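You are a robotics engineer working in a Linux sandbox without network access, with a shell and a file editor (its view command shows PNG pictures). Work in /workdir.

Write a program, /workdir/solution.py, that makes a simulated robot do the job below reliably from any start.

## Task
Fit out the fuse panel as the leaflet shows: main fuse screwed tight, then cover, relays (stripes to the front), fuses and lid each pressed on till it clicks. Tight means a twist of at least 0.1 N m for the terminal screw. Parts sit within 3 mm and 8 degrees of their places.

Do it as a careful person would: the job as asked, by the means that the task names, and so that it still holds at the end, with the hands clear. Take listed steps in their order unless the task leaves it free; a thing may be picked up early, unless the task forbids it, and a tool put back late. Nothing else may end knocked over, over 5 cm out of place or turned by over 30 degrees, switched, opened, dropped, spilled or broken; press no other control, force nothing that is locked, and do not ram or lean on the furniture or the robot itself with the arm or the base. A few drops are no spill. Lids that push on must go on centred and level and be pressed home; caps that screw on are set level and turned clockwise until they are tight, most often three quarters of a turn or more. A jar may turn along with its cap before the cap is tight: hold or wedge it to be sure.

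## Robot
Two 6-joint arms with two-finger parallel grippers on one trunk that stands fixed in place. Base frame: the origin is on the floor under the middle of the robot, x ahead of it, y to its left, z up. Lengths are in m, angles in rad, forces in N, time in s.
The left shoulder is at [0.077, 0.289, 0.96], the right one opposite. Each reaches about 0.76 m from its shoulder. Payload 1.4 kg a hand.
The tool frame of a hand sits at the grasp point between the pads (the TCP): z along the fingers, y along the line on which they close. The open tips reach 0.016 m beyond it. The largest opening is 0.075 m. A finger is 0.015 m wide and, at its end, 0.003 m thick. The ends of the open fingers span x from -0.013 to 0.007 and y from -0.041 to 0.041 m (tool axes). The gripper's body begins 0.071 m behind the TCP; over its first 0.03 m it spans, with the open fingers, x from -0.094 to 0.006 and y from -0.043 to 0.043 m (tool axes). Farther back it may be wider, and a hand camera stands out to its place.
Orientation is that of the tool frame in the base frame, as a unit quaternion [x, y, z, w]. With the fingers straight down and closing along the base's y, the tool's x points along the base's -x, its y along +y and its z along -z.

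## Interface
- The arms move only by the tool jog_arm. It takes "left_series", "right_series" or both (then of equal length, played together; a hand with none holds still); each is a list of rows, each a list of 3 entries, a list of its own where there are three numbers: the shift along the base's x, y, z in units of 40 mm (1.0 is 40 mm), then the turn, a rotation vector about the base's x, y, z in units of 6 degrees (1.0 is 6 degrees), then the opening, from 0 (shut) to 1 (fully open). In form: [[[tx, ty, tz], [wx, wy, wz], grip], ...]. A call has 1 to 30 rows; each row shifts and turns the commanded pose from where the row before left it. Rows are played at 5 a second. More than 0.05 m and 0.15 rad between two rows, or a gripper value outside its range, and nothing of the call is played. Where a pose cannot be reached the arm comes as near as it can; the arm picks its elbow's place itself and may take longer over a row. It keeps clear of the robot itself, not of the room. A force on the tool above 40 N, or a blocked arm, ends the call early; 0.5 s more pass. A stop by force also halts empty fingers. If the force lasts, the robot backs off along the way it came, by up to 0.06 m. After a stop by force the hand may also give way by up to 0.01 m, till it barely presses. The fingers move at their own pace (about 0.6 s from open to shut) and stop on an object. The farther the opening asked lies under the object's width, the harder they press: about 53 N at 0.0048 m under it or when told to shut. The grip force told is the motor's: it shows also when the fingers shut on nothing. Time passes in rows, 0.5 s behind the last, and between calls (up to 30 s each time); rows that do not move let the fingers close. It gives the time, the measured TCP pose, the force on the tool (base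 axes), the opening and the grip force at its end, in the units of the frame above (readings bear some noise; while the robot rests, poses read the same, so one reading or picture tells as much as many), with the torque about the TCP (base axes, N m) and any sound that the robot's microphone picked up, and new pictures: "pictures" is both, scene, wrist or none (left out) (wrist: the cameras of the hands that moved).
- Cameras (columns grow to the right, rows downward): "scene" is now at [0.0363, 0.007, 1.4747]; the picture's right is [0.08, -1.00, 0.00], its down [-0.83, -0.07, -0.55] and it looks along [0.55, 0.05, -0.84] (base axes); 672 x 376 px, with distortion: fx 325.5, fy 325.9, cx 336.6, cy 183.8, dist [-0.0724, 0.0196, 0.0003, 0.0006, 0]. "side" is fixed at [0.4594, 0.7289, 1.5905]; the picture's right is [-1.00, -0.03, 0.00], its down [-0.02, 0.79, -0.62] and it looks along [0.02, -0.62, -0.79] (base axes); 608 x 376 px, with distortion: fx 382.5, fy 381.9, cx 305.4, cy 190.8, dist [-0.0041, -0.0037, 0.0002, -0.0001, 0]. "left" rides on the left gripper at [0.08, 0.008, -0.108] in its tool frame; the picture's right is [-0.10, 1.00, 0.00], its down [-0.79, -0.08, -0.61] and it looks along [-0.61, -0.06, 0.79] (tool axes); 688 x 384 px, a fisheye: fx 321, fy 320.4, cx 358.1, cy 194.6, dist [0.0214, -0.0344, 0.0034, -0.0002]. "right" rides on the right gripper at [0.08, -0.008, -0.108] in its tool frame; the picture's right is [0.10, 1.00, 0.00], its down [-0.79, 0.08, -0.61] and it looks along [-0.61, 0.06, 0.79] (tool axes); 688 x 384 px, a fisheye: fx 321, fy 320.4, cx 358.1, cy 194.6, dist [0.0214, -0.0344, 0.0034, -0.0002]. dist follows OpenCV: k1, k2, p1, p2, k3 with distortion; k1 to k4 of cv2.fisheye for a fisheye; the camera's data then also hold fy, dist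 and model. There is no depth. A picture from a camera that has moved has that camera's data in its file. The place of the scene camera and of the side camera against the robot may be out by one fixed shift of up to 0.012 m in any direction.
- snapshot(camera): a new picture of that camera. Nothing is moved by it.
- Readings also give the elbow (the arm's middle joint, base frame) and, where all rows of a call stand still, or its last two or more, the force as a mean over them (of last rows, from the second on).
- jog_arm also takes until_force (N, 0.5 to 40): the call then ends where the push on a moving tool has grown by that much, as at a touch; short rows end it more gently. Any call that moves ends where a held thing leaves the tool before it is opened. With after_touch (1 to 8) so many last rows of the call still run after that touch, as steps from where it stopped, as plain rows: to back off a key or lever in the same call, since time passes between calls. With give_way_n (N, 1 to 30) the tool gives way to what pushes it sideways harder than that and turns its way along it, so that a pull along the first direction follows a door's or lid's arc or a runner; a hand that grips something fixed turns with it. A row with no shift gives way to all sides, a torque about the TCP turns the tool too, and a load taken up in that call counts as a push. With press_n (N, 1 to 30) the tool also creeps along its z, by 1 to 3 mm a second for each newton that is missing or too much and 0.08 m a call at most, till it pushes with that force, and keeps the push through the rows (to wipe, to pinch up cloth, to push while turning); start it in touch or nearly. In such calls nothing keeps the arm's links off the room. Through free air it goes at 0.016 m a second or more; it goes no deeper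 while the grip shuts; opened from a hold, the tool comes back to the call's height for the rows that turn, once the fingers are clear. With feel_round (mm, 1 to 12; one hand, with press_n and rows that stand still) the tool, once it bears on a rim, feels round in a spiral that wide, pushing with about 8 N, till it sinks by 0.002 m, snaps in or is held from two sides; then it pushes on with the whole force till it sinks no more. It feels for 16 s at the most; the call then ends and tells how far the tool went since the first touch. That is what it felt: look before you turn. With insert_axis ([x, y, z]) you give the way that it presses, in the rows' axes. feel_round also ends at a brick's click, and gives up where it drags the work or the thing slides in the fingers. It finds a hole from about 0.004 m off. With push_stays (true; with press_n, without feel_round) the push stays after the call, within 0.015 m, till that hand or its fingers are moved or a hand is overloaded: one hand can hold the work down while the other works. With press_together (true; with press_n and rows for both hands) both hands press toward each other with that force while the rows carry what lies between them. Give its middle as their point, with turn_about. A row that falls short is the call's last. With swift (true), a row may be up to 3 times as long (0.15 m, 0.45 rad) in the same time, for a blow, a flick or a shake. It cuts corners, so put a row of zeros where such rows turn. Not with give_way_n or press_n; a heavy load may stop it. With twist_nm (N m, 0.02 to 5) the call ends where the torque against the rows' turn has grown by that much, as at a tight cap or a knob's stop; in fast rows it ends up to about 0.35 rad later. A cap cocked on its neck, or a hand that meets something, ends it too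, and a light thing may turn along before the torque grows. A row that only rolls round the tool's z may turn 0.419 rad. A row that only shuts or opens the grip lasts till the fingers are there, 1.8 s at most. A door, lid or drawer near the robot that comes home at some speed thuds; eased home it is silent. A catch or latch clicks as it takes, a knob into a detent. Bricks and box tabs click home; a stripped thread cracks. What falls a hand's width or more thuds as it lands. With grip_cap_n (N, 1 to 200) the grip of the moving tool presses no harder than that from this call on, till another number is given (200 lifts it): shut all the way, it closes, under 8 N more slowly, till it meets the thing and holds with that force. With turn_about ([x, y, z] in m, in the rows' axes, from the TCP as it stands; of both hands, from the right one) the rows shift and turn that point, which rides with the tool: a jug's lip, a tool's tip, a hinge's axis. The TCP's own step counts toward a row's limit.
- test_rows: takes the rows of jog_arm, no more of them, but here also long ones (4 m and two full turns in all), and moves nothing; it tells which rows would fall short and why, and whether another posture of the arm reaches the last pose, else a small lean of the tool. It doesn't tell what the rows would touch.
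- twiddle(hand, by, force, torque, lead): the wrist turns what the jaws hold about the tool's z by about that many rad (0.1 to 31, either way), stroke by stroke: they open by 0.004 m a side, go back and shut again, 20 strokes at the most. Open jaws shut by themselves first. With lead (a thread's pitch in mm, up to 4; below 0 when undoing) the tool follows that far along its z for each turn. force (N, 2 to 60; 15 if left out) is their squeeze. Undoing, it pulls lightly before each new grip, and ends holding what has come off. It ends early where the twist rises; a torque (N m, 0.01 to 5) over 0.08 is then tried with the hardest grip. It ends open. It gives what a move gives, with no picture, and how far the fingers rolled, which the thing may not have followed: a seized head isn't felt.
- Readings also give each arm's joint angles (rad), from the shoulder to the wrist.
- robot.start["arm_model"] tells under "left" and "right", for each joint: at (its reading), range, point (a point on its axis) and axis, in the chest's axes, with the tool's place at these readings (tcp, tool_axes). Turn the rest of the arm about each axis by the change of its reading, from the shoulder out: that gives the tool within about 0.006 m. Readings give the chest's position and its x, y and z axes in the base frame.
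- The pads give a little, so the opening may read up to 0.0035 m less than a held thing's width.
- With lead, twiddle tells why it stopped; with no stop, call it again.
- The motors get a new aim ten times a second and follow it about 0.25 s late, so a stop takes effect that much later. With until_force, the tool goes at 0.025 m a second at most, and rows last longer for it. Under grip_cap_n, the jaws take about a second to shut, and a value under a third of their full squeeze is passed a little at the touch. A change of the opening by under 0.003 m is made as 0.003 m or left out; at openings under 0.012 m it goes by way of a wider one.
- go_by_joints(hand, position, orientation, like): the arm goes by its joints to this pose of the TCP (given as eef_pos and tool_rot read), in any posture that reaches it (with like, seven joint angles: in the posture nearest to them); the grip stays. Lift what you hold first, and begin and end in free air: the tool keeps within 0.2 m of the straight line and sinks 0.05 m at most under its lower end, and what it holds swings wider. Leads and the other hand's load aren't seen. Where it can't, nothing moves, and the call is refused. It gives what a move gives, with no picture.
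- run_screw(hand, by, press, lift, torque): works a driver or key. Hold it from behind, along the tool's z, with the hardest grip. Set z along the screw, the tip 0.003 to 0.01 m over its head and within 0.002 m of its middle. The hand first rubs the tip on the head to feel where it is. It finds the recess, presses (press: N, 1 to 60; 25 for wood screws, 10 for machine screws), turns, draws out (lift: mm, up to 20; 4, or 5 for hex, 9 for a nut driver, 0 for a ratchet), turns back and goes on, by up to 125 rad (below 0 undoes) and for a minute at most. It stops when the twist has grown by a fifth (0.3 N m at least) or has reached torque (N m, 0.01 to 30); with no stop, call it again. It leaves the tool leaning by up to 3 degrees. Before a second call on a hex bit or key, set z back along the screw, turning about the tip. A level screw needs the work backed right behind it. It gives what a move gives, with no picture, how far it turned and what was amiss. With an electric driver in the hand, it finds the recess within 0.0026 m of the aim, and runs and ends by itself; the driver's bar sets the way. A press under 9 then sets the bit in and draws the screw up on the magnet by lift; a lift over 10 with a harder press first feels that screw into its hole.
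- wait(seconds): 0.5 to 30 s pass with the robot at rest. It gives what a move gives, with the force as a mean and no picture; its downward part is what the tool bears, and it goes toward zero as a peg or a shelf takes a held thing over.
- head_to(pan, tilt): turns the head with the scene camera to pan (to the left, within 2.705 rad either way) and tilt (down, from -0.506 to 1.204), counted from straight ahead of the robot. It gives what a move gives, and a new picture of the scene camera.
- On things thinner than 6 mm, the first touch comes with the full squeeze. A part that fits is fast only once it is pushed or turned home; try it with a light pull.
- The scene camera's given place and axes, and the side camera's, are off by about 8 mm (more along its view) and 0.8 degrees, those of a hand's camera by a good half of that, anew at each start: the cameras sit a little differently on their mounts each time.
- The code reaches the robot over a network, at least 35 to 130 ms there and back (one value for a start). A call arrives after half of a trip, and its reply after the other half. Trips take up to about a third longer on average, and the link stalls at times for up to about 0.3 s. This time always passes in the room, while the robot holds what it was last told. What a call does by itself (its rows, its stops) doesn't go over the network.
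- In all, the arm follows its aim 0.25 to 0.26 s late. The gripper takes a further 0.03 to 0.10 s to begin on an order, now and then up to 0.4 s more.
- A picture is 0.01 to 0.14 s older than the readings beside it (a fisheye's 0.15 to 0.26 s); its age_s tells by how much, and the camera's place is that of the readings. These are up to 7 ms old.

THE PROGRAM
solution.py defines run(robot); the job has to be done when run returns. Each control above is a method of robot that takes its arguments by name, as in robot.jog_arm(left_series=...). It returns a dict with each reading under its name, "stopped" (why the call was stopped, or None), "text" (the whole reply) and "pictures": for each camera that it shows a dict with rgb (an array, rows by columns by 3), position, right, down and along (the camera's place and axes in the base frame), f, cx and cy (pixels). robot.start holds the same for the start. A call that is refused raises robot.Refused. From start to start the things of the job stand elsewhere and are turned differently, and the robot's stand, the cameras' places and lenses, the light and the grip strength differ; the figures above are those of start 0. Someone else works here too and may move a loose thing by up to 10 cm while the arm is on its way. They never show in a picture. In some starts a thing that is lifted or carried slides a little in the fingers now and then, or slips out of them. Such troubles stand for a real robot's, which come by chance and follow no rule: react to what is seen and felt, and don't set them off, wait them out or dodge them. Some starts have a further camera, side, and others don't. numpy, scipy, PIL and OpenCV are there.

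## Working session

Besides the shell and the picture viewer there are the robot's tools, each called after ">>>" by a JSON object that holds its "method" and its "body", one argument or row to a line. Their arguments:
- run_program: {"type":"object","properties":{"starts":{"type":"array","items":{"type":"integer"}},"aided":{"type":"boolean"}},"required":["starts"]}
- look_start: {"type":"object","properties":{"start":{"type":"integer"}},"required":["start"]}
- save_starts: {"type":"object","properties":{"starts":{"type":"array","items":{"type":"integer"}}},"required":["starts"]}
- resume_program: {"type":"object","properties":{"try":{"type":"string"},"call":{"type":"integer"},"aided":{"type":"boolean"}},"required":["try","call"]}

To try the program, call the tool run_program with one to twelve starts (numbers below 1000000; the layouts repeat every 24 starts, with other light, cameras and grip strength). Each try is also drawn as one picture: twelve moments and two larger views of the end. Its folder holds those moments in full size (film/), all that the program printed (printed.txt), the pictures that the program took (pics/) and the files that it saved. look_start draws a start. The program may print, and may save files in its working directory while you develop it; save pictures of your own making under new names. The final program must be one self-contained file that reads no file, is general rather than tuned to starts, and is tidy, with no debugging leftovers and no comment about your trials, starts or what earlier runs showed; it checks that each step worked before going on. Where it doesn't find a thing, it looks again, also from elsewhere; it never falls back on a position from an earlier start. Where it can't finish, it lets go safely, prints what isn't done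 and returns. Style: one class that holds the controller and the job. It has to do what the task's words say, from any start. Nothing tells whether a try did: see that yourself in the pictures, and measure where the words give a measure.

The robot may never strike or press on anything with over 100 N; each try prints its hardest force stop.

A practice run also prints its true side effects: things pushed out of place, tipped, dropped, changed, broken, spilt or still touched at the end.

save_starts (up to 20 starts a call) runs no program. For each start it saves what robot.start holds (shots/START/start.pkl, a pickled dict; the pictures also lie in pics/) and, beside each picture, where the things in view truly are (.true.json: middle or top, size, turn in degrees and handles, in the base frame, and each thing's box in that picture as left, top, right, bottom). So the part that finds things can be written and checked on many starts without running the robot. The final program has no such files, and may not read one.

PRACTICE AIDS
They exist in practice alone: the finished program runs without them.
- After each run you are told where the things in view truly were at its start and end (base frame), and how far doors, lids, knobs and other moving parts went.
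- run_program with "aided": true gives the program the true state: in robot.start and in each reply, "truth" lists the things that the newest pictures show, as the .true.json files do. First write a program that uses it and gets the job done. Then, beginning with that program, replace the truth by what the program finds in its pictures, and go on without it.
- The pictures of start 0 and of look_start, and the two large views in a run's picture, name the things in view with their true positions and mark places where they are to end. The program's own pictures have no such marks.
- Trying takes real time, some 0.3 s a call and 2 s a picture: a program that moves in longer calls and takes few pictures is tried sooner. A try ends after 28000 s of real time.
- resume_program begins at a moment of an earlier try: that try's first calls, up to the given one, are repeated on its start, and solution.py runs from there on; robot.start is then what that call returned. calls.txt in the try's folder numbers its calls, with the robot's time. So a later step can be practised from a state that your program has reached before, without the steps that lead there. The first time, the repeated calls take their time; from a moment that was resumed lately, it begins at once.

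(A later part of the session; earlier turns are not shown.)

```bash
cd /workdir && wc -l dev/*.py && cat dev/job.py
```

```text
    52 dev/arm.py
   529 dev/core.py
   306 dev/ctl.py
    42 dev/est.py
    64 dev/hook.py
     5 dev/io_.py
   711 dev/job.py
    70 dev/kin.py
    34 dev/main_dev.py
    57 dev/measure.py
    91 dev/models.py
    33 dev/viz.py
  1994 total
from ctl import *

CORNER = np.array([6, 0, 17.3]) * MM


def sizes(sides, **millimetres):
    return SimpleNamespace(sides=sides, **{key: value * MM for key, value in millimetres.items()})


# For each kind of part: from how many sides it can be taken, its width there, its top and foot, how deep the fingers
# take it, and the heights over its seat at which it first hovers and at which it sticks if amiss.
KINDS = {
    "main": sizes(2, width=18.6, top=10.5, foot=-3.8, depth=9, hover=25, entry=2.7),
    "screw": sizes(24, width=11.0, top=4.5, foot=-11.5, depth=6.3, hover=25, entry=6),
    "driver": sizes(4, width=33.8, top=95, foot=0, depth=35, hover=50, entry=33.5),
    "cover": sizes(2, width=28.8, top=29.3, foot=0, depth=15, hover=38, entry=17),
    "relay": sizes(4, width=27.5, top=26, foot=-11, depth=14, hover=32, entry=11),
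    "fuse": sizes(2, width=8.7, top=21.8, foot=-12.5, depth=13, hover=32, entry=12.5),
    "lid": sizes(2, width=69.4, top=63.9, foot=0, depth=13, hover=48, entry=8.4),
}

# The places on the panel, as the leaflet shows them.
POSTS = [flat(x * MM, -113 * MM, 15.3 * MM) for x in (25.4, -25.4)]
RELAY_PLACES = [("blue", 24, -24), ("white", 24, -70), ("white", -24, -24), ("brown", -24, -70)]
FUSE_PLACES = [("green", 24, 112), ("yellow", 24, 81), ("red", 24, 50), ("orange", 24, 19),
               ("blue", -24, 112), ("orange", -24, 81), ("yellow", -24, 50), ("green", -24, 19)]
SLIDES = [(0, 5, 0), (0, -5, 0), (5, 0, 0), (-5, 0, 0), (0, 0, 10), (0, 0, -10), (0, 0, 20), (0, 0, -20)]
THREAD, HEAD, STROKE, TIGHT = 5.7 * MM, 4.5 * MM, 98 * DEG, 0.27


def kind(name):
    return KINDS[name.split()[0]]


def both_ways(x, y, z):
    return [flat(x * MM, y * MM, z * MM, yaw) for yaw in (0, np.pi)]


def colour_of(part):
    return part.spots[0][0]


def pinch(floor, ahead, heading, tilt):
    """The tool pose at which the fingers' lowest corner is at the height floor and so far ahead of the z axis."""
    tool = leaning((0, 0, 0), 0, tilt)
    return flat(yaw=heading) @ frame(np.array([ahead, 0, floor]) - carry(tool, CORNER)) @ tool


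def grasp_of(name, heading, tilt, depth):
    size = kind(name)
    if name == "driver":
        return leaning((0, 0, 73 * MM), heading, tilt)
    ahead = depth / 2 * np.tan(tilt) - 6 * MM / np.cos(tilt)
    if size is KINDS["screw"]:
        ahead = -3.5 * MM / np.tan(2 * max(tilt, 20 * DEG))
    return pinch(size.top - depth, ahead, heading, tilt)


def tilt_of(tool):
    return np.arccos(np.clip(-tool[2, 2], -1, 1))


def heading_of(tool):
    return np.arctan2(-tool[0, 1], tool[1, 1])


def cramp(margin):
    return 3 * max(0.45 - margin, 0)


def eased(start, end, count):
    share = np.arange(1, count + 1) / count
    return start + (end - start) * (share / 2 + (1 - np.cos(np.pi * share)) / 4)


class Job(Base):
    strokes = 45

    # ------------------------------------------------------------ finding the parts
    def fit_part(self, view, name, doubt, reaches=NARROW, start=None):
        prior = self.pose(name)
        blockers = [planes for other, thing in self.things.items() if other not in (name, "leaflet")
                    for planes in solids_of(thing.model, self.pose(other), 0.3 * MM)]
        fit = fit_edges(view, self.things[name].model, prior, doubt, blockers, start, reaches)
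        change = gap(np.eye(4), inverse(prior) @ fit.pose)
        self.note("fit", name, fit.match, fit.count, change[:3] / MM, change[3:] / DEG)
        self.shown(view, self.things[name].model, fit.pose, blockers)
        return fit

    def loose_on(self, root):
        return [name for name in ("driver", "main fuse") if self.things[name].on == root and not self.things[name].found]

    def use(self, hand):
        """Takes the other hand out of the way, and gets to know this one."""
        self.park("left" if hand == "right" else "right")
        if hand not in self.learnt:
            self.learn_arm(hand)

    def overlook(self, root):
        """Finds a thing that stands on the table, and what it carries, with the nearer hand's camera."""
        place = self.pose(root)[:3, 3] * (1, 1, 0) + (0, 0, TABLE + 0.125)
        hand = min(SIDE, key=lambda hand: np.linalg.norm(place - arm_base(hand)))
        self.use(hand)
        away = (place - arm_base(hand)) * (1, 1, 0)
        for swing, rise in ((0, 0), (20, 0.03), (-20, -0.005)):
            poses = (leaning(place + (0, 0, rise) - back * away, np.arctan2(away[1], away[0]) + swing * DEG, tilt * DEG)
                     for back in np.arange(0.03, 0.4, 0.04) for tilt in (10, 15, 20, 25, 30))
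            self.travel(hand, next(pose for pose in poses if self.reachable(hand, pose) > 0.15), look=True)
            view = self.wrist_view(hand)
            if self.locate(view, root, self.loose_on(root), span=0.05):
                for name in self.loose_on(root):
                    self.fit_loose(view, name)
                if root.endswith("rack"):
                    self.read_rack(view, root)
                self.things[root].found = True
                return
        raise Trouble(f"the {root} is not where it was seen")

    def read_rack(self, view, rack):
        """Tells the parts in a rack apart by their colours, and finds on which side a relay has its stripe."""
        parts = [thing for thing in self.things.values() if thing.on == rack]
        models = [thing.model for thing in parts]

        def shows(thing, corners, yaw=0.0):
            points = [point for _, point, _ in painted(None, corners, (5, 5, 1), inset=0)]
            return sample(view.rgb, project(view, carry(self.pose(thing.name) @ flat(yaw=yaw), points))[None])[0]

        tops = [shows(thing, box(18, 5, (kind(thing.name).top / MM,) * 2)) for thing in parts]
        fits = np.array([[likeness(view, colour_of(part), top).mean() for part in models] for top in tops])
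        self.note("colours", np.diag(fits), fits.max(1))
        for row, column in zip(*linear_sum_assignment(fits + 0.2 * np.eye(len(parts)), maximize=True)):
            parts[row].model = models[column]
        for thing in parts if rack == "relay rack" else ():
            light = [shows(thing, box((-10.5, -8.7), 12, (26, 26)), side * np.pi / 2).mean() for side in range(4)]
            self.note("stripe", thing.name, np.array(light))
            thing.at = thing.at @ flat(yaw=np.argmin(np.multiply(light, (0.7, 1, 1, 1))) * np.pi / 2)

    def fit_loose(self, view, name):
        """Finds how the driver stands in its hole, or the main fuse lies on its rests."""
        pose = self.pose(name)
        if name == "driver":
            over = lever(carry(pose, (0, 0, 0.02)), pose[:3, 3])
            doubt = over @ spread(np.array([1.5, 1.5, 1]), np.array([1.5, 1.5, 30])) @ over.T
            starts = [pose @ flat(yaw=yaw * DEG) for yaw in (0, 30, -30)]
        else:
            doubt = spread(np.array([3, 3, 0.7]), np.array([0.5, 2, 6]), pose[:3, :3])
            seen = search(view, self.things[name].model, pose, 0.012, [yaw_of(pose)], MM)[0]
            starts = [pose] + [seen @ flat(yaw=yaw * DEG) for yaw in (0, 10, -10)]
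        fit = max((self.fit_part(view, name, doubt, start=start) for start in starts), key=lambda fit: fit.match)
        if fit.match > 0.35:
            self.attach(name, self.things[name].on, fit.pose)

    def sight(self, hand, name, learn=True, span=0.02):
        """Makes sure of where a thing is, from close by. A picture that surprises is taken again: the arm may have shaken."""
        root = self.root(name)
        loose = self.loose_on(root)
        for within in (4.5 * MM, np.inf, np.inf):
            if within > 1:
                self.play(hand, [], 2, look=True)
            view = self.wrist_view(hand)
            if self.held(hand) and len(visible_marks(view, self.assembly(root, loose), self.pose(root), self.blockers([root]))) < 55:
                self.note("out of sight", root)
                return view
            if self.locate(view, root, loose, span, learn, within):
                if name in loose and name != "driver":
                    self.fit_loose(view, name)
                return view
        self.things[root].found = False
        raise Trouble(f"the {root} does not show where it should")

    def check_grip(self, hand):
        thing = self.held(hand)
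        if thing and self.opening(hand) < kind(thing.name).width - 5 * MM:
            self.attach(thing.name, None)
            thing.lost = True
            self.set_opening(hand, min(kind(thing.name).width + 7 * MM, FULL_OPENING))
            raise Trouble(f"the {thing.name} has left the fingers")

    def check_hold(self, hand):
        """Finds from the hand's picture how the held thing now sits in the fingers."""
        self.check_grip(hand)
        thing, tool = self.held(hand), self.tool(hand)
        if not len(thing.model.marks):
            return
        view, pose, axes = self.wrist_view(hand), self.pose(thing.name), turn((0, 0, heading_of(tool)))
        pads = frame(carry(tool, (0, 0, 0.008)), axes)
        over = lever(pads[:3, 3], pose[:3, 3])

        def fit_within(shift, angle, reaches, ahead=0, up=0, pivot=0):
            start = pads @ frame((ahead * MM, 0, up * MM), turn((0, pivot * DEG, 0))) @ inverse(pads) @ pose
            return self.fit_part(view, thing.name, over @ spread(np.array(shift), np.array(angle), axes) @ over.T, reaches, start)

        def fit_freely(shift, angle, enough):
            fits = [fit_within(shift, angle, WIDE + (2, 2))]
            if fits[0].match < enough:
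                fits += [fit_within(shift, angle, WIDE + (2, 2), *start) for start in SLIDES]
            return max(fits, key=merit)

        if thing.name == "driver":
            fit = fit_freely((8, 1, 8), (1, 10, 1), 0.74)
        else:
            skew, pivot = (1.5, 2.5) if thing.name == "lid" else (0.2, 0.2)
            fit = fit_within((0.3, 0.4, 0.8), (skew, pivot, skew), NARROW)
            slid = fit_freely((2.5, 0.8, 3), (2 * skew, 6, 2 * skew), 0.55 * (fit.match < 0.55))
            if merit(slid) > 1.55 * merit(fit):
                self.note("SLID", gap(fit.pose, slid.pose)[:3] / MM, gap(fit.pose, slid.pose)[3:] / DEG)
                fit = slid
        if fit.match > 0.4:
            self.attach(thing.name, hand, fit.pose)

    # ------------------------------------------------------------ choosing a grasp
    def grasps(self, name, pose, tilts=range(0, 61, 5), skews=(0,), backs=(0,)):
        """The grasps of a thing at pose that an arm can reach, the best first. Taken askew, the main fuse is held
        from corner to corner, while the cover turns as the fingers shut. A grasp may also lie nearer to the thing's end."""
        size, options = kind(name), []
        for hand, side, tilt, skew, back in itertools.product(SIDE, range(size.sides), np.array(tilts) * DEG, np.array(skews) * DEG, backs):
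            spot = flat(yaw=side * 2 * np.pi / size.sides) @ flat(-back)
            depth = 9 * MM if skew else size.depth
            grasp, hold = (spot @ grasp_of(name, share * skew, tilt, depth) for share in (1, 0.25))
            across = (size.width + (depth * np.tan(tilt) + 12 * MM * np.cos(tilt)) * abs(np.sin(skew))) / np.cos(skew)
            least = size.width
            if skew and name == "main fuse":
                grasp = hold = spot @ pinch(size.top - depth, MM, skew, tilt)
                across = least = size.width * np.cos(skew) + 27.8 * MM * abs(np.sin(skew))
            if joint_margin(hand, pose @ grasp) > -0.3 and across < 70 * MM:
                margin = min(self.reachable(hand, raised(pose @ grasp, lift)) for lift in (0, 0.04))
                if margin > 0.04:
                    options.append(SimpleNamespace(
                        hand=hand, grasp=grasp, hold=hold, tilt=tilt, skew=skew, margin=margin, widths=(least - 5 * MM, across + 2.5 * MM),
                        opening=min(across + 11 * MM, FULL_OPENING), cost=cramp(margin) + abs(tilt - 15 * DEG) + 2.5 * abs(skew) + 10 * back))
        return sorted(options, key=lambda option: option.cost)

    def roomy(self, option, tool, boxes):
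        return self.clearance(option.hand, [tool], option.opening, boxes) > 0.3 * MM

    def plan(self, name, pose, seats, grasps=None):
        """The best grasp with which a hand can take the thing from pose to one of the seats, or None."""
        best, boxes = None, self.obstacles([name])
        for option in self.grasps(name, pose) if grasps is None else grasps:
            if best and option.cost > best.cost:
                break
            if self.roomy(option, pose @ option.grasp, boxes):
                for seat in seats:
                    if joint_margin(option.hand, seat @ option.hold) > -0.3:
                        margin = min(self.reachable(option.hand, raised(seat @ option.hold, lift)) for lift in (0, 0.04))
                        cost = option.cost + cramp(margin)
                        if margin > 0.04 and (best is None or cost < best.cost) and self.roomy(option, seat @ option.hold, boxes):
                            best = SimpleNamespace(**{**vars(option), "cost": cost}, seat=seat)
        return best

    def stopovers(self, name):
        """On what the thing could be set down to be taken anew, and a list of poses for each place there."""
        if name == "main fuse":
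            return "panel", [[self.pose("panel") @ flat(0, y * MM, -kind(name).foot, yaw * DEG) for yaw in range(0, 360, 15)]
                             for y in (-47, 0, 35)]
        return None, self.free_spots(name) if name.split()[0] in ("cover", "relay", "lid") else []

    def free_spots(self, name):
        panel = self.pose("panel")
        spots = np.array([(panel[0, 3] + x, panel[1, 3] + y, TABLE) for x in np.arange(-0.16, 0.15, 0.02) for y in np.arange(-0.5, 0.51, 0.02)])
        columns = [(pose, corners + [[0, 0, -1], [0, 0, 1]]) for pose, corners in self.obstacles([name, "leaflet"])]
        room = distances(spots + (0, 0, 0.2), columns) - np.linalg.norm(box_points(self.things[name].model)[:, :2], axis=1).max()
        base = min((arm_base(hand) for hand in SIDE), key=lambda base: np.linalg.norm(base - self.pose(name)[:3, 3]))
        away = (spots - base)[:, :2]
        cost = np.linalg.norm(spots - self.pose(name)[:3, 3], axis=1) + 2 * np.abs(np.hypot(*away.T) - 0.5) - 3 * np.minimum(room, 0.04)
        yaws = [(side + swing) * DEG for side in range(0, 360, 360 // min(kind(name).sides, 4)) for swing in (-25, 0, 25)]
        return [[flat(*spots[k, :2], TABLE - kind(name).foot, np.arctan2(*away[k, ::-1]) + yaw) for yaw in yaws]
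                for k in np.argsort(cost) if room[k] > 0.012][:60:3]

    def plan_stopover(self, name, seats):
        """A plan that sets the thing down, nearer or turned, so that it can go on from there to a seat."""
< truncated lines 286-459 >
...ntil it clicks."""
        tool, top = self.tool(hand), self.pose(name) @ flat(z=kind(name).top)
        top = flat(*top[:3, 3]) @ pinch(0, 0, heading_of(tool), tilt_of(tool))
        self.grip[hand] = 0.0
        self.move(hand, raised(top, 0.014), trim=1, still=3, look=True)
        self.locate(self.wrist_view(hand), "panel", [name])
        self.move(hand, raised(top, 2 * MM), 4 * MM)
        self.press(hand, self.as_read(hand, top), CORNER, 35)
        self.move(hand, raised(top, 0.025), 0.01, trim=0)

    def click_in(self, name, seats):
        hand, seat = self.fetch(name, seats)
        size, self.clicked = kind(name), False
        place = self.enter(hand, "panel", seat)
        self.play(hand, [self.holding(hand, raised(place, height), 4) for height in np.linspace(size.entry - 5 * MM, 0, 4)])
        self.press(hand, self.holding(hand, place), self.things[name].at[:3, 3], 27)
        if not self.clicked and self.seen_off(hand, "panel", seat)[2] > size.entry - 1.4 * MM:
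            raise Trouble(f"the {name} is not in its place")
        self.release(hand, "panel", place)
        if not self.clicked:
            self.press_with_tips(hand, name)
        if not self.clicked:
            raise Trouble(f"the {name} did not click")
        self.things[name].fast = True

    # ------------------------------------------------------------ the main fuse and its screws
    def lay_main_fuse(self):
        hand, seat = self.fetch("main fuse", both_ways(0, -113, 14.3))
        self.release(hand, "panel", self.enter(hand, "panel", seat), look=True)
        view = self.sight(hand, "panel")
        fit = self.fit_part(view, "main fuse", spread(np.array([2, 2, 1.5]), np.array([3, 3, 3])))
        off = gap(self.pose("main fuse"), fit.pose)
        self.note("LAID", off[:3] / MM, off[3:] / DEG, fit.match)
        self.things["main fuse"].found = True

    def start_screw(self, name, post):
        hand, seat = self.fetch(name, [raised(post, THREAD) @ flat(yaw=yaw * DEG) for yaw in range(0, 360, 15)])
        place = self.enter(hand, "panel", seat)
        self.play(hand, [self.holding(hand, raised(place, height * MM)) for height in (1, -1)])
        boxes, at = self.obstacles(), self.things[name].at
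        turned = list(itertools.takewhile(
            lambda pose: self.reachable(hand, pose @ inverse(at)) > 0.05 and self.clearance(hand, [pose @ inverse(at)], 0.016, boxes) > 0,
            (place @ flat(yaw=-yaw * DEG) for yaw in range(8, 57, 8))))
        self.note("start turn", len(turned) * 8)
        self.play(hand, [self.holding(hand, raised(pose, -1.5 * MM)) for pose in turned], 1)
        self.height(hand, place)
        self.release(hand, "panel", place, look=True)
        self.sight(hand, "panel")
        self.seen_rise(hand, post)

    def stroke_room(self, hand, at, post):
        """The lowest and highest yaw of the driver, held as at says, that the arm reaches over a post."""
        axis, boxes = self.pose("panel") @ raised(post, HEAD), self.obstacles(["driver"])
        away = axis[:3, 3] - arm_base(hand)
        middle = np.arctan2(away[1], away[0]) - heading_of(axis @ inverse(at))

        def free(yaw):
            tool = axis @ flat(yaw=yaw) @ inverse(at)
            return self.reachable(hand, raised(tool, 0.005)) > 0.07 and self.clearance(hand, [tool], 0.034, boxes) > 0

        return [middle + sign * 4 * DEG * len(list(itertools.takewhile(free, middle + sign * np.arange(4, 65, 4) * DEG))) for sign in (-1, 1)]

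    def fetch_driver(self):
        driver = self.things["driver"]
        for _ in range(4):
            if driver.on in SIDE:
                return driver.on
            if driver.lost:
                break
            if not self.things["stand"].found:
                self.overlook("stand")
            pose, options = self.pose("driver"), []
            for option in self.grasps("driver", pose, range(30, 71, 5)):
                if self.clearance(option.hand, [pose @ option.grasp], option.opening, self.obstacles(["driver"])) > 0:
                    sweep = min(np.ptp(self.stroke_room(option.hand, inverse(option.grasp), post)) for post in POSTS)
                    options.append((4 * min(sweep, 104 * DEG) + min(sweep, 120 * DEG) / 2 + min(option.margin, 0.4) / 2 - option.tilt, option))
            if options:
                self.pick("driver", max(options, key=lambda option: option[0])[1])
        raise Trouble("no grasp takes the screwdriver")

    def twist(self, hand):
        """The torque with which the screw resists the driver."""
        force = self.now.get(f"{hand}_mean force", self.now[f"{hand}_contact_force"])
        return self.now[f"{hand}_ft_torque"][2] + np.cross(self.tool(hand)[:3, 3] - self.pose("driver")[:3, 3], force)[2]

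    def seen_rise(self, hand, post):
        """How far a screw stands up from the copper tab on its post, by how much of the tab it hides; None if none shows."""
        view, tab = self.wrist_view(hand), self.pose("panel") @ post
        spots = np.mgrid[-7:7.1:0.5, -7.5:7.6:0.5, :1].reshape(3, -1).T * MM
        pixels = project(view, carry(tab, spots))
        solids = solids_of(self.assembly("panel", ["screw 0", "screw 1"]), self.pose("panel"), 0.1 * MM)
        shown = in_picture(view, pixels) & ~hidden(view.pose[:3, 3], carry(tab, spots), solids)
        if shown.sum() < 300:
            return None
        red, _, blue = ((sample(view.rgb, pixels[None, shown])[0] + 4) / table_colour(view)).T
        copper = np.clip((red - blue) / (red + blue), -0.1, 0.25)
        slope = carry(inverse(tab), view.pose[:3, 3]) - spots[shown]
        slope, spots = slope[:, :2] / slope[:, 2:], spots[shown, :2] / MM

        def covers(low, high, radius):
            height = np.clip(-(spots * slope).sum(1) / (slope ** 2).sum(1), low, high)
            return np.clip(radius - np.linalg.norm(spots + height[:, None] * slope, axis=1) + 0.5, 0, 1)

        # Blur and shade make the screw look somewhat taller and its travel shorter than they are.
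        rises = np.arange(-1, 10, 0.2)
        fits = [np.corrcoef(-copper, np.max([covers(rise + 2, rise + 4, 5.2), covers(rise, rise + 2, 4), covers(0, rise, 2.7)], 0))[0, 1]
                for rise in rises]
        self.note("rise", rises[np.argmax(fits)], max(fits), self.screw_truth())
        return (rises[np.argmax(fits)] - 1.1) / 0.78 * MM if max(fits) > 0.75 else None

    def stray(self, hand):
        """By how much the held thing truly lies off the place where the hand's aim should have put it."""
        thing = self.held(hand)
        self.sight(hand, "panel", learn=False)
        self.check_hold(hand)
        return gap(true_tool(hand, self.aim[hand], self.errors[hand]) @ thing.at, self.pose(thing.name))

    def tighten(self, name, post):
        """Runs a screw down in quarter turns: the leaning hand swings round it, lifts the tip and swings back."""
        hand, driver = self.fetch_driver(), self.things["driver"]
        low, high = self.stroke_room(hand, driver.at, post)
        last, middle, first = yaws = (low + high) / 2 + np.array([-0.5, 0, 0.5]) * STROKE
        rise = (inverse(post) @ self.things[name].at)[2, 3]
        self.note("strokes", (high - low) / DEG, "from", heading_of(flat(yaw=first) @ inverse(self.things["driver"].at)) / DEG)

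        def tip(yaw, height, force=0.0):
            """Under load the hand also draws back or pushes on, to undo what the driver has pivoted in the fingers."""
            stray = np.array([np.interp(yaw, yaws, column) for column in strays.T])
            draw = np.clip(0.7 * (tilt_of(driver.at) - driver.tilt) / DEG, -3, 3) * min((first - yaw) / (30 * DEG), 1) * (force > 5) * MM
            ahead = turn((0, 0, heading_of(inverse(driver.at))))[:, 0]
            spot = self.pose("panel") @ raised(post, rise + HEAD + height * MM) @ flat(yaw=yaw) @ frame(-draw * ahead)
            return self.holding(hand, self.local[hand] @ nudged(spot, -stray), force)

        def back(yaw, height=4.5):
            return [tip(y, height) for y in (yaw, *eased(yaw, first, 7))] + [tip(first, 3), tip(first, 1.5)]

        self.line_up(hand, "panel", raised(post, rise + HEAD) @ flat(yaw=first), (0.02, 0.011))
        self.trim(hand, 0.5)
        strays = np.tile(self.stray(hand), (3, 1))
        rises = []
        for k in (1, 0):
            self.play(hand, [tip(yaw, 10) for yaw in eased(yaws[k + 1], yaws[k], 6)], look=True)
            with contextlib.suppress(Trouble):
                strays[:k + 1] = self.stray(hand)
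        idle = [self.twist(hand)]
        self.play(hand, back(last, 8), look=True, swift=True)
        while len(rises) < 12 or rises[-12] - rise > 0.8 * MM:
            stroke = len(rises)
            if stroke == self.strokes:
                break
            rises.append(rise)
            for attempt in range(3):
                error = self.stray(hand) - strays[2]
                self.note("hover", stroke, error[:3] / MM, "tilt", np.arccos(-self.things["driver"].at[2, 2]) / DEG, self.screw_truth())
                strays[2] += 0.6 * error
                if np.linalg.norm(error[:2]) < 2 * MM and abs(error[2]) < 2.5 * MM:
                    break
                self.play(hand, back(first - 15 * DEG)[::3], look=True, swift=True)
            seen = self.seen_rise(hand, post)
            rise = rise if seen is None else np.clip(0.7 * rise + 0.3 * seen, 0, THREAD + MM)
            path = np.linspace(first - 2 * DEG, last, 17)[1:] if rise < 1.1 * MM else eased(first - 2 * DEG, last, 9)
            turning = [tip(first - 1 * DEG, -1), tip(first - 2 * DEG, -2.5, 3)] + [tip(yaw, -2.5, 7.5) for yaw in path]
            stopped = self.play(hand, turning, swift=True, twist_nm=0.15)
            self.check_grip(hand)
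            yaw = middle + wrap(yaw_of(inverse(self.pose("panel")) @ self.pose("driver")) - middle) if stopped else last
            height = self.height(hand, self.pose("panel") @ raised(post, HEAD + rise))
            self.note("turned", (first - yaw) / DEG, "twist", self.twist(hand), height / MM)
            for nudge in range(14 if stopped else 0):
                twist = self.twist(hand) - np.median(idle)
                if twist >= TIGHT or yaw < last - 4 * DEG or (nudge > 3 and twist < 0.08):
                    break
                yaw -= 2.5 * DEG
                self.play(hand, [tip(yaw, -2.5, 8)], 2)
                self.note("twist", self.twist(hand), self.height(hand, self.pose("panel") @ raised(post, HEAD)), self.screw_truth())
            twist, rise = self.twist(hand) - np.median(idle), max(rise - 0.23 * MM * (height < 0), 0)
            idle.append(self.twist(hand))
            yaw += (2.5 + 4 * max(twist, 0)) * DEG
            if twist >= TIGHT and rise < 1.5 * MM:
                self.play(hand, [tip(yaw, height) for height in (-2.5, -2.5, 1, 6, 12, 18)])
                self.note("lifted", self.screw_truth())
                self.things[name].at = post
                return
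            self.things[name].at = raised(post, rise)
            self.play(hand, [tip(yaw, -1)] * (2 if twist > 0.1 else 0) + back(yaw), look=True, swift=True)
        raise Trouble(f"the {name} does not get tight")

    # ------------------------------------------------------------ the job
    def get_ready(self):
        self.survey()
        for hand in SIDE:
            self.find_mount(hand)

    def put_driver_back(self):
        driver = self.things["driver"]
        if driver.on != "stand":
            hand = self.fetch_driver()
            self.set_down(hand, "stand", flat(0, 0, 6 * MM, yaw_of(driver.home[1])))

    def next_of(self, word, colour):
        return next(name for name, thing in self.things.items()
                    if name.startswith(word + " ") and name[-1].isdigit() and colour_of(thing.model) == colour and not thing.fast)

    def click_next(self, word, colour, seats):
        self.click_in(self.next_of(word, colour), seats)

    def steps(self):
        yield "finding the parts", self.get_ready
        yield "laying the main fuse", self.lay_main_fuse
        for k in (0, 1):
            yield f"starting screw {k}", partial(self.start_screw, f"screw {k}", POSTS[k])
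        for k in (0, 1, 0):
            yield f"tightening screw {k}", partial(self.tighten, f"screw {k}", POSTS[k])
        yield "putting the screwdriver back", self.put_driver_back
        yield "the cover", partial(self.click_in, "cover", both_ways(0, -113, 0))
        for colour, x, y in RELAY_PLACES:
            yield f"a {colour} relay", partial(self.click_next, "relay", colour, both_ways(x, y, 0)[:1])
        for colour, x, y in FUSE_PLACES:
            yield f"a {colour} fuse", partial(self.click_next, "fuse", colour, both_ways(x, y, 0))
        yield "the lid", partial(self.click_in, "lid", both_ways(0, 0, -8.4))

    def recover(self, afresh):
        """Lifts the hands into free air and looks the table over again. Afresh, a held thing is put back first."""
        for hand in SIDE:
            tool, thing = self.tool(hand), self.held(hand)
            if tool[2, 3] < TABLE + 0.12:
                self.move(hand, raised(tool, 0.035), 8 * MM, trim=1)
            if thing:
                self.check_grip(hand)
                if afresh or thing.home[0] and not self.things[thing.home[0]].found:
                    self.survey()
                if afresh:
                    self.set_down(hand, *thing.home)
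        if not any(map(self.held, SIDE)):
            self.survey()

    def attempt(self, label, step):
        for count in range(5):
            try:
                if count:
                    self.recover(count == 2)
                step()
                return True
            except (Trouble, self.robot.Refused) as trouble:
                print(f"{label}: {trouble}")
                self.note("TROUBLE", label, trouble)
        return False

    def let_go(self, hand):
        """Puts what the hand holds back where it came from, or else on a free spot of the table."""
        thing = self.held(hand)
        spots = (pose for poses in self.free_spots(thing.name) for pose in poses if self.reachable(hand, pose @ inverse(thing.at)) > 0.05)
        for place in [thing.home] + [(None, pose) for pose in itertools.islice(spots, 2)]:
            with contextlib.suppress(Trouble, self.robot.Refused):
                if self.held(hand):
                    self.move(hand, raised(self.tool(hand), 0.03), 8 * MM, trim=1)
                    self.set_down(hand, *place)

    def run(self):
        steps = list(self.steps())
        while steps and self.attempt(*steps[0]):
            del steps[0]
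        for hand in filter(self.held, SIDE):
            self.let_go(hand)
        for hand in SIDE:
            with contextlib.suppress(Trouble, self.robot.Refused):
                self.park(hand)
        print("Not done: " + ", ".join(label for label, _ in steps) if steps else "The fuse panel is fitted out.")
```

```bash
cd /workdir && cat dev/ctl.py
```

```text
from models import *

CAMERA_MOUNT = {"right": frame((0.0800, -0.0077, -0.1070), turn((-0.534, -0.484, 1.4157))),
                "left": frame((0.0800, 0.0078, -0.1060), turn((-0.496, -0.547, 1.6020)))}
JITTER = spread(0.8, 0.17)
FUSE_RACK = (("orange", "green", "orange", "yellow"), ("yellow", "blue", "green", "red"))
RELAY_RACK = (("white", "blue"), ("white", "brown"))


class Trouble(Exception):
    pass


class Base:
    def __init__(self, robot):
        self.robot = robot
        self.now = robot.start
        self.grip = {hand: 1.0 for hand in SIDE}
        self.aim = {hand: self.reading(hand) for hand in SIDE}
        self.sag = {hand: np.zeros(6) for hand in SIDE}
        self.errors = {hand: ARM_GUESS.copy() for hand in SIDE}
        self.doubt = {hand: np.diag(ARM_DOUBT ** 2) for hand in SIDE}
        self.local = {hand: np.eye(4) for hand in SIDE}
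        self.mount = dict(CAMERA_MOUNT)
        self.clicked = False
        self.learnt = set()
        self.things = {}
        self.add("panel", panel_model(), at=flat(z=PLATE))
        for name, part in (("fuse rack", rack_model(159.3)), ("relay rack", rack_model(119.6)), ("tray", tray_model()),
                           ("cover", cover_model()), ("lid", lid_model()), ("stand", stand_model()),
                           ("leaflet", leaflet_model())):
            self.add(name, part, at=flat(z=TABLE))
        self.add("driver", driver_model(), "stand", flat(0, 0, 6.5 * MM))
        self.add("main fuse", main_fuse_model(), "tray", flat(0, 0, 20 * MM))
        for k, x in enumerate((22, -22)):
            self.add(f"screw {k}", screw_model(), "tray", flat(x * MM, -58 * MM, 23.5 * MM))
        for r, row in enumerate(FUSE_RACK):
            for c, colour in enumerate(row):
                self.add(f"fuse {r}{c}", fuse_model(colour), "fuse rack", flat(0.024 - 0.048 * r, 0.054 - 0.036 * c, 0.026))
        for r, row in enumerate(RELAY_RACK):
            for c, colour in enumerate(row):
                self.add(f"relay {r}{c}", relay_model(colour), "relay rack", flat(0.026 - 0.052 * r, 0.03 - 0.06 * c, 0.026, c * (2 * r - 1) * np.pi / 2))

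    def note(self, *words):
        pass

    # ------------------------------------------------------------ what is where
    def add(self, name, part, on=None, at=None):
        self.things[name] = SimpleNamespace(name=name, model=part, on=on, at=at, surveyed=None, found=False, fast=False, lost=False,
                                            home=None, goal=None, tilt=None)

    def pose(self, name):
        if name is None or name in SIDE:
            return np.eye(4) if name is None else self.tool(name)
        return self.pose(self.things[name].on) @ self.things[name].at

    def root(self, name):
        on = self.things[name].on
        return name if on is None or on in SIDE else self.root(on)

    def attach(self, name, on, pose=None):
        thing = self.things[name]
        thing.on, thing.at = on, inverse(self.pose(on)) @ (self.pose(name) if pose is None else pose)

    def assembly(self, name, without=()):
        return joined((np.eye(4), self.things[name].model), *[(thing.at, self.assembly(thing.name, without))
                      for thing in self.things.values() if thing.on == name and thing.name not in without])

    def held(self, hand):
        return next((thing for thing in self.things.values() if thing.on == hand), None)

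    def obstacles(self, without=()):
        return [(self.pose(name) @ inner, corners) for name, thing in self.things.items()
                if thing.on not in SIDE and name not in without for inner, corners in thing.model.bulk]

    # ------------------------------------------------------------ the arms
    def reading(self, hand):
        return frame(self.now[f"{hand}_eef_pos"], Rotation.from_quat(self.now[f"{hand}_tool_rot"]).as_matrix())

    def opening(self, hand):
        return self.now[f"{hand}_opening"]

    def tool(self, hand):
        return self.local[hand] @ true_tool(hand, self.reading(hand), self.errors[hand])

    def as_read(self, hand, goal, rounds=3):
        """What the arm reads when its tool is truly at goal."""
        goal = read = inverse(self.local[hand]) @ goal
        for _ in range(rounds):
            read = nudged(read, gap(true_tool(hand, read, self.errors[hand]), goal))
        return read

    def play(self, hand, poses, still=0, look=False, **options):
        """Takes the hand's aim through poses (as read), one a row where a row can go that far."""
        path, pace = [self.aim[hand]], 3 if options.get("swift") else 1
        for pose in poses:
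            path += straight(path[-1], pose, 0.048 * pace, 0.145 * pace)
        steps = [gap(a, b) for a, b in zip(path, path[1:])] + [np.zeros(6)] * max(still, look)
        rows = [[(step[:3] / 0.04).tolist(), (step[3:] / (6 * DEG)).tolist(), self.grip[hand]] for step in steps]
        self.aim[hand] = path[-1]
        while rows:
            batch, rows = rows[:30], rows[30:]
            pictures = {"pictures": "wrist"} if look and not rows else {}
            self.now = self.robot.jog_arm(**{f"{hand}_series": batch}, **options, **pictures)
            self.clicked |= "snap" in self.now["text"] or "click" in self.now["text"]
            if self.now["stopped"]:
                self.aim[hand] = nudged(self.reading(hand), self.sag[hand])
                self.check_grip(hand)
                break
        return self.now["stopped"]

    def trim(self, hand, share):
        """Takes up a share of the gap that sag and friction leave between the aim and the arm."""
        change = share * gap(self.aim[hand], self.reading(hand))
        self.aim[hand], self.sag[hand] = nudged(self.aim[hand], change), self.sag[hand] + change

    def set_opening(self, hand, opening):
        self.grip[hand] = float(opening / FULL_OPENING)
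        self.play(hand, [], 1)

    def move(self, hand, goal, step=0.02, trim=0.6, **options):
        self.trim(hand, trim)
        return self.play(hand, straight(self.aim[hand], self.as_read(hand, goal), step), **options)

    def miss(self, hand, goal, point=(0, 0, 0.016)):
        return gap(self.tool(hand) @ frame(point), goal @ frame(point))

    def clearance(self, hand, tools, opening, boxes, load=None):
        points, room = hand_points(opening)
        if load is not None:
            extra = carry(load.at, box_points(load.model))
            points, room = np.vstack([points, extra]), np.r_[room, np.zeros(len(extra))]
        return min((distances(carry(tool, points), boxes) - room).min() for tool in tools)

    def travel(self, hand, goal, look=False):
        """Goes to goal over the top of whatever is in the way."""
        self.trim(hand, 0.7)
        start, end, boxes = self.aim[hand], self.as_read(hand, goal), self.obstacles()
        best = None
        for lift in (0, 0.015, 0.03, 0.05, 0.075, 0.1, 0.13):
            height = min(start[2, 3], end[2, 3]) + lift
            up, down = (raised(pose, max(height - pose[2, 3], 0)) for pose in (start, end))
            across = swept(hand, up, down)
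            truly = [true_tool(hand, pose, self.errors[hand]) for pose in across]
            tools = [pose for a, b in zip(truly, truly[1:]) for pose in straight(a, b, 0.012)] or truly
            room = self.clearance(hand, tools, max(self.opening(hand), self.grip[hand] * FULL_OPENING), boxes, self.held(hand))
            if best is None or room > best[0]:
                best = room, (straight(start, up) if height > start[2, 3] else []) + across + (straight(down, end) if height > end[2, 3] else [])
            if room > 0.02:
                break
        self.note("travel room", best[0] / MM, "lift", lift)
        if best[0] < -3 * MM or joint_margin(hand, end) < -0.15:
            raise Trouble(f"the {hand} arm has no free way to its goal")
        path = [start]
        for pose in best[1]:
            path += straight(path[-1], arm_chain(hand, within_limits(hand, pose))[0], 0.045, 0.14)
        if self.play(hand, path[1:], look=look):
            if self.held(hand):
                self.play(hand, [], 3)
            raise Trouble(f"the {hand} arm was stopped on its way: {self.now['stopped']}")

    def park(self, hand):
        goal = leaning((0.25, -0.47 * SIDE[hand], 0.97))
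        if np.linalg.norm(gap(self.tool(hand), goal)[:3]) > 0.05:
            self.travel(hand, goal)

    # ------------------------------------------------------------ seeing
    def wrist_view(self, hand):
        if hand not in (self.now.get("pictures") or ()):
            self.play(hand, [], look=True)
        view = make_view(self.now["pictures"][hand])
        view.hand, view.read, view.opening = hand, self.reading(hand), self.opening(hand)
        self.aim_view(view, self.tool(hand))
        hulls = hand_hulls(view.opening)
        view.shade = np.zeros(view.rgb.shape[:2], np.float32)
        for hull in hulls:
            self.shade(view, carry(self.tool(hand), hull))
        return view

    def aim_view(self, view, tool):
        view.pose = tool @ self.mount[view.hand]
        view.blockers = [hull_solid(carry(tool, hull), 0.8 * MM) for hull in hand_hulls(view.opening)]

    def shade(self, view, points):
        middles = (points[:, None] + points[None]).reshape(-1, 3) / 2
        cv2.fillConvexPoly(view.shade, cv2.convexHull(np.round(project(view, middles)).astype(np.int32)), 1.0)

    def find_mount(self, hand):
        """Finds where the hand's camera truly sits, from the outline of the fingers in its pictures."""
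        tool, doubt, found = np.eye(4), spread(6, 0.5), 0
        for opening in (0.075, 0.04, 0.02, 0.06, 0.03):
            self.grip[hand] = opening / FULL_OPENING
            self.play(hand, [], 2, look=True)
            view = self.wrist_view(hand)
            view.pose, view.blockers = CAMERA_MOUNT[hand], []
            shifts = [(0, 0, 0)] if found else [(0, 0, 0), *(np.vstack([np.eye(3), -np.eye(3)]) * 7 * MM)]
            fits = [fit_edges(view, finger_model(view.opening), tool, doubt, start=frame(shift) @ tool,
                              reaches=(4, 3, 2, 2) if found else (14, 10, 7, 5, 3, 2, 2)) for shift in shifts]
            fit = max(fits, key=lambda fit: fit.match)
            self.note("mount", hand, fit.match, gap(np.eye(4), fit.pose) / MM)
            if fit.match > 0.65:
                tool, doubt, found = fit.pose, np.linalg.inv(np.linalg.inv(doubt) + fit.information), found + 1
            if found == 2:
                self.mount[hand] = inverse(tool) @ CAMERA_MOUNT[hand]
                return
        raise Trouble(f"the {hand} camera does not show the fingers")

    def survey(self):
        """Finds roughly, with the scene camera, the things that stand on the table."""
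        for hand in SIDE:
            self.park(hand)
        self.now = self.robot.head_to(pan=0.0, tilt=0.95)
        view = make_view(self.now["pictures"]["scene"])
        view.shade = np.zeros(view.rgb.shape[:2], np.float32)
        for name in ("panel", "leaflet", "stand", "fuse rack", "relay rack", "tray", "cover", "lid"):
            thing, part = self.things[name], self.assembly(name)
            if thing.on is None and (thing.surveyed is None or name not in ("panel", "leaflet")):
                yaws = np.arange(-30, 31, 2) if name in ("panel", "leaflet") else np.arange(-90, 90, 6)
                around, span = flat(0.58, 0, thing.at[2, 3]), np.array([0.33, 0.56])
                if thing.surveyed is not None:
                    around, span, yaws = thing.at, 0.14, yaw_of(thing.at) / DEG + np.arange(-48, 49, 6)
                pose, score = search(view, part, around, span, yaws * DEG, 3 * MM)
                self.note("survey", name, pose[:2, 3], yaw_of(pose) / DEG, score)
                if thing.surveyed is None or np.linalg.norm(gap(thing.surveyed, pose)[:2]) > 0.008:
                    thing.at, thing.surveyed, thing.found = pose, pose, False
            for inner, corners in part.bulk:
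                self.shade(view, carry(self.pose(name) @ inner, np.array(np.meshgrid(*corners.T)).reshape(3, -1).T))

    def blockers(self, without):
        return [planes for name, thing in self.things.items() if name not in without and self.root(name) not in without
                and name not in ("leaflet",) for planes in solids_of(thing.model, self.pose(name), -0.5 * MM)]

    def locate(self, view, name, without=(), span=0.02, learn=True, within=np.inf):
        """Fits a thing that stands on the table to a hand's picture, and learns from it how the arm errs."""
        hand, thing, part = view.hand, self.things[name], self.assembly(name, without)
        errors, before = self.errors[hand], self.local[hand]
        self.local[hand] = np.eye(4)
        tool = true_tool(hand, view.read, errors)
        self.aim_view(view, tool)
        slopes = np.array([gap(tool, true_tool(hand, view.read, errors + 1e-6 * row)) / 1e-6 for row in np.eye(len(errors))]).T
        blockers = self.blockers([name]) + [planes for other in without for planes in solids_of(self.things[other].model, self.pose(other), -1 * MM)]

        def starts():
            yield thing.at, NARROW
            yield thing.at, WIDE
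            yaws = yaw_of(thing.at) + (np.arange(-6, 7, 2) if name == "panel" else np.arange(-45, 46, 5)) * DEG
            for height in (0, -0.012, 0.012) if name == "panel" else (0,):
                found = search(view, self.assembly(name), raised(thing.at, height), span, yaws, 2 * MM)[0]
                yield found, WIDE
            for x, y in ((5, 0), (-5, 0), (0, 5), (0, -5)) if name != "panel" else ():
                yield flat(x * MM, y * MM) @ found, NARROW

        best = None
        for start, reaches in starts():
            prior = thing.at if name == "panel" else start
            over = lever(tool[:3, 3], prior[:3, 3])
            doubt = over @ (slopes @ self.doubt[hand] @ slopes.T + JITTER) @ over.T
            if name != "panel":
                doubt += spread(np.array([6, 6, 0.2]), np.array([0.1, 0.1, 4]))
            fit = fit_edges(view, part, prior, doubt, blockers, start, reaches)
            if best is None or merit(fit) > merit(best[0]):
                best = fit, prior, over, doubt
            if fit.match > (0.62 if span < 0.04 else 0.75) and fit.count > 60:
                break
        fit, prior, over, doubt = best
        self.note("locate", name, fit.match, fit.count, gap(thing.at, fit.pose)[:3] / MM, gap(thing.at, fit.pose)[3:] / DEG)
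        self.shown(view, part, fit.pose, blockers)
        shift = np.linalg.norm(carry(fit.pose @ inverse(thing.at), tool[:3, 3]) - tool[:3, 3])
        self.note("   shift", shift / MM)
        if fit.match < (0.52 if name == "panel" and shift > 5 * MM else 0.44) or fit.count < 30 or shift > within:
            self.local[hand] = before
            self.aim_view(view, self.tool(hand))
            return False
        gain = learn * self.doubt[hand] @ (over @ slopes).T @ np.linalg.inv(doubt)
        self.errors[hand] = errors - gain @ gap(prior, fit.pose)
        self.doubt[hand] = self.doubt[hand] - gain @ (doubt - np.linalg.inv(np.linalg.inv(doubt) + fit.information)) @ gain.T
        seen = true_tool(hand, view.read, self.errors[hand]) @ inverse(tool) @ fit.pose
        if name != "panel":
            thing.at = flat(seen[0, 3], seen[1, 3], thing.at[2, 3], yaw_of(seen))
        self.local[hand] = thing.at @ inverse(seen)
        self.aim_view(view, self.tool(hand))
        return True

    def shown(self, view, part, pose, blockers=()):
        pass

    def reachable(self, hand, goal):
        return joint_margin(hand, self.as_read(hand, goal, 1))

    def learn_arm(self, hand):
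        """Looks at the panel from a few sides."""
        panel, side, learnt = self.pose("panel"), SIDE[hand], 0
        for x, y, z, heading, tilt in ((-30, 20, 140, 10, 10), (-10, 40, 90, 45, 25), (-10, 60, 70, -25, 30), (0, 20, 60, 20, 45),
                                       (-60, 0, 170, 0, 15), (-40, 80, 110, 30, 20), (-20, 0, 100, 0, 30)):
            place = carry(panel, np.array([x, -side * y, z]) * MM)
            goal = next((pose for pose in (leaning(place, side * heading * DEG, (tilt + more) * DEG) for more in range(0, 40, 5))
                         if self.reachable(hand, pose) > 0.1), None)
            if goal is None:
                continue
            self.travel(hand, goal, look=True)
            learnt += self.locate(self.wrist_view(hand), "panel", span=0.05 if learnt < 2 else 0.02)
            if learnt == 4:
                self.learnt.add(hand)
                self.things["panel"].found = True
                return
        raise Trouble(f"the {hand} camera does not find the panel")
```

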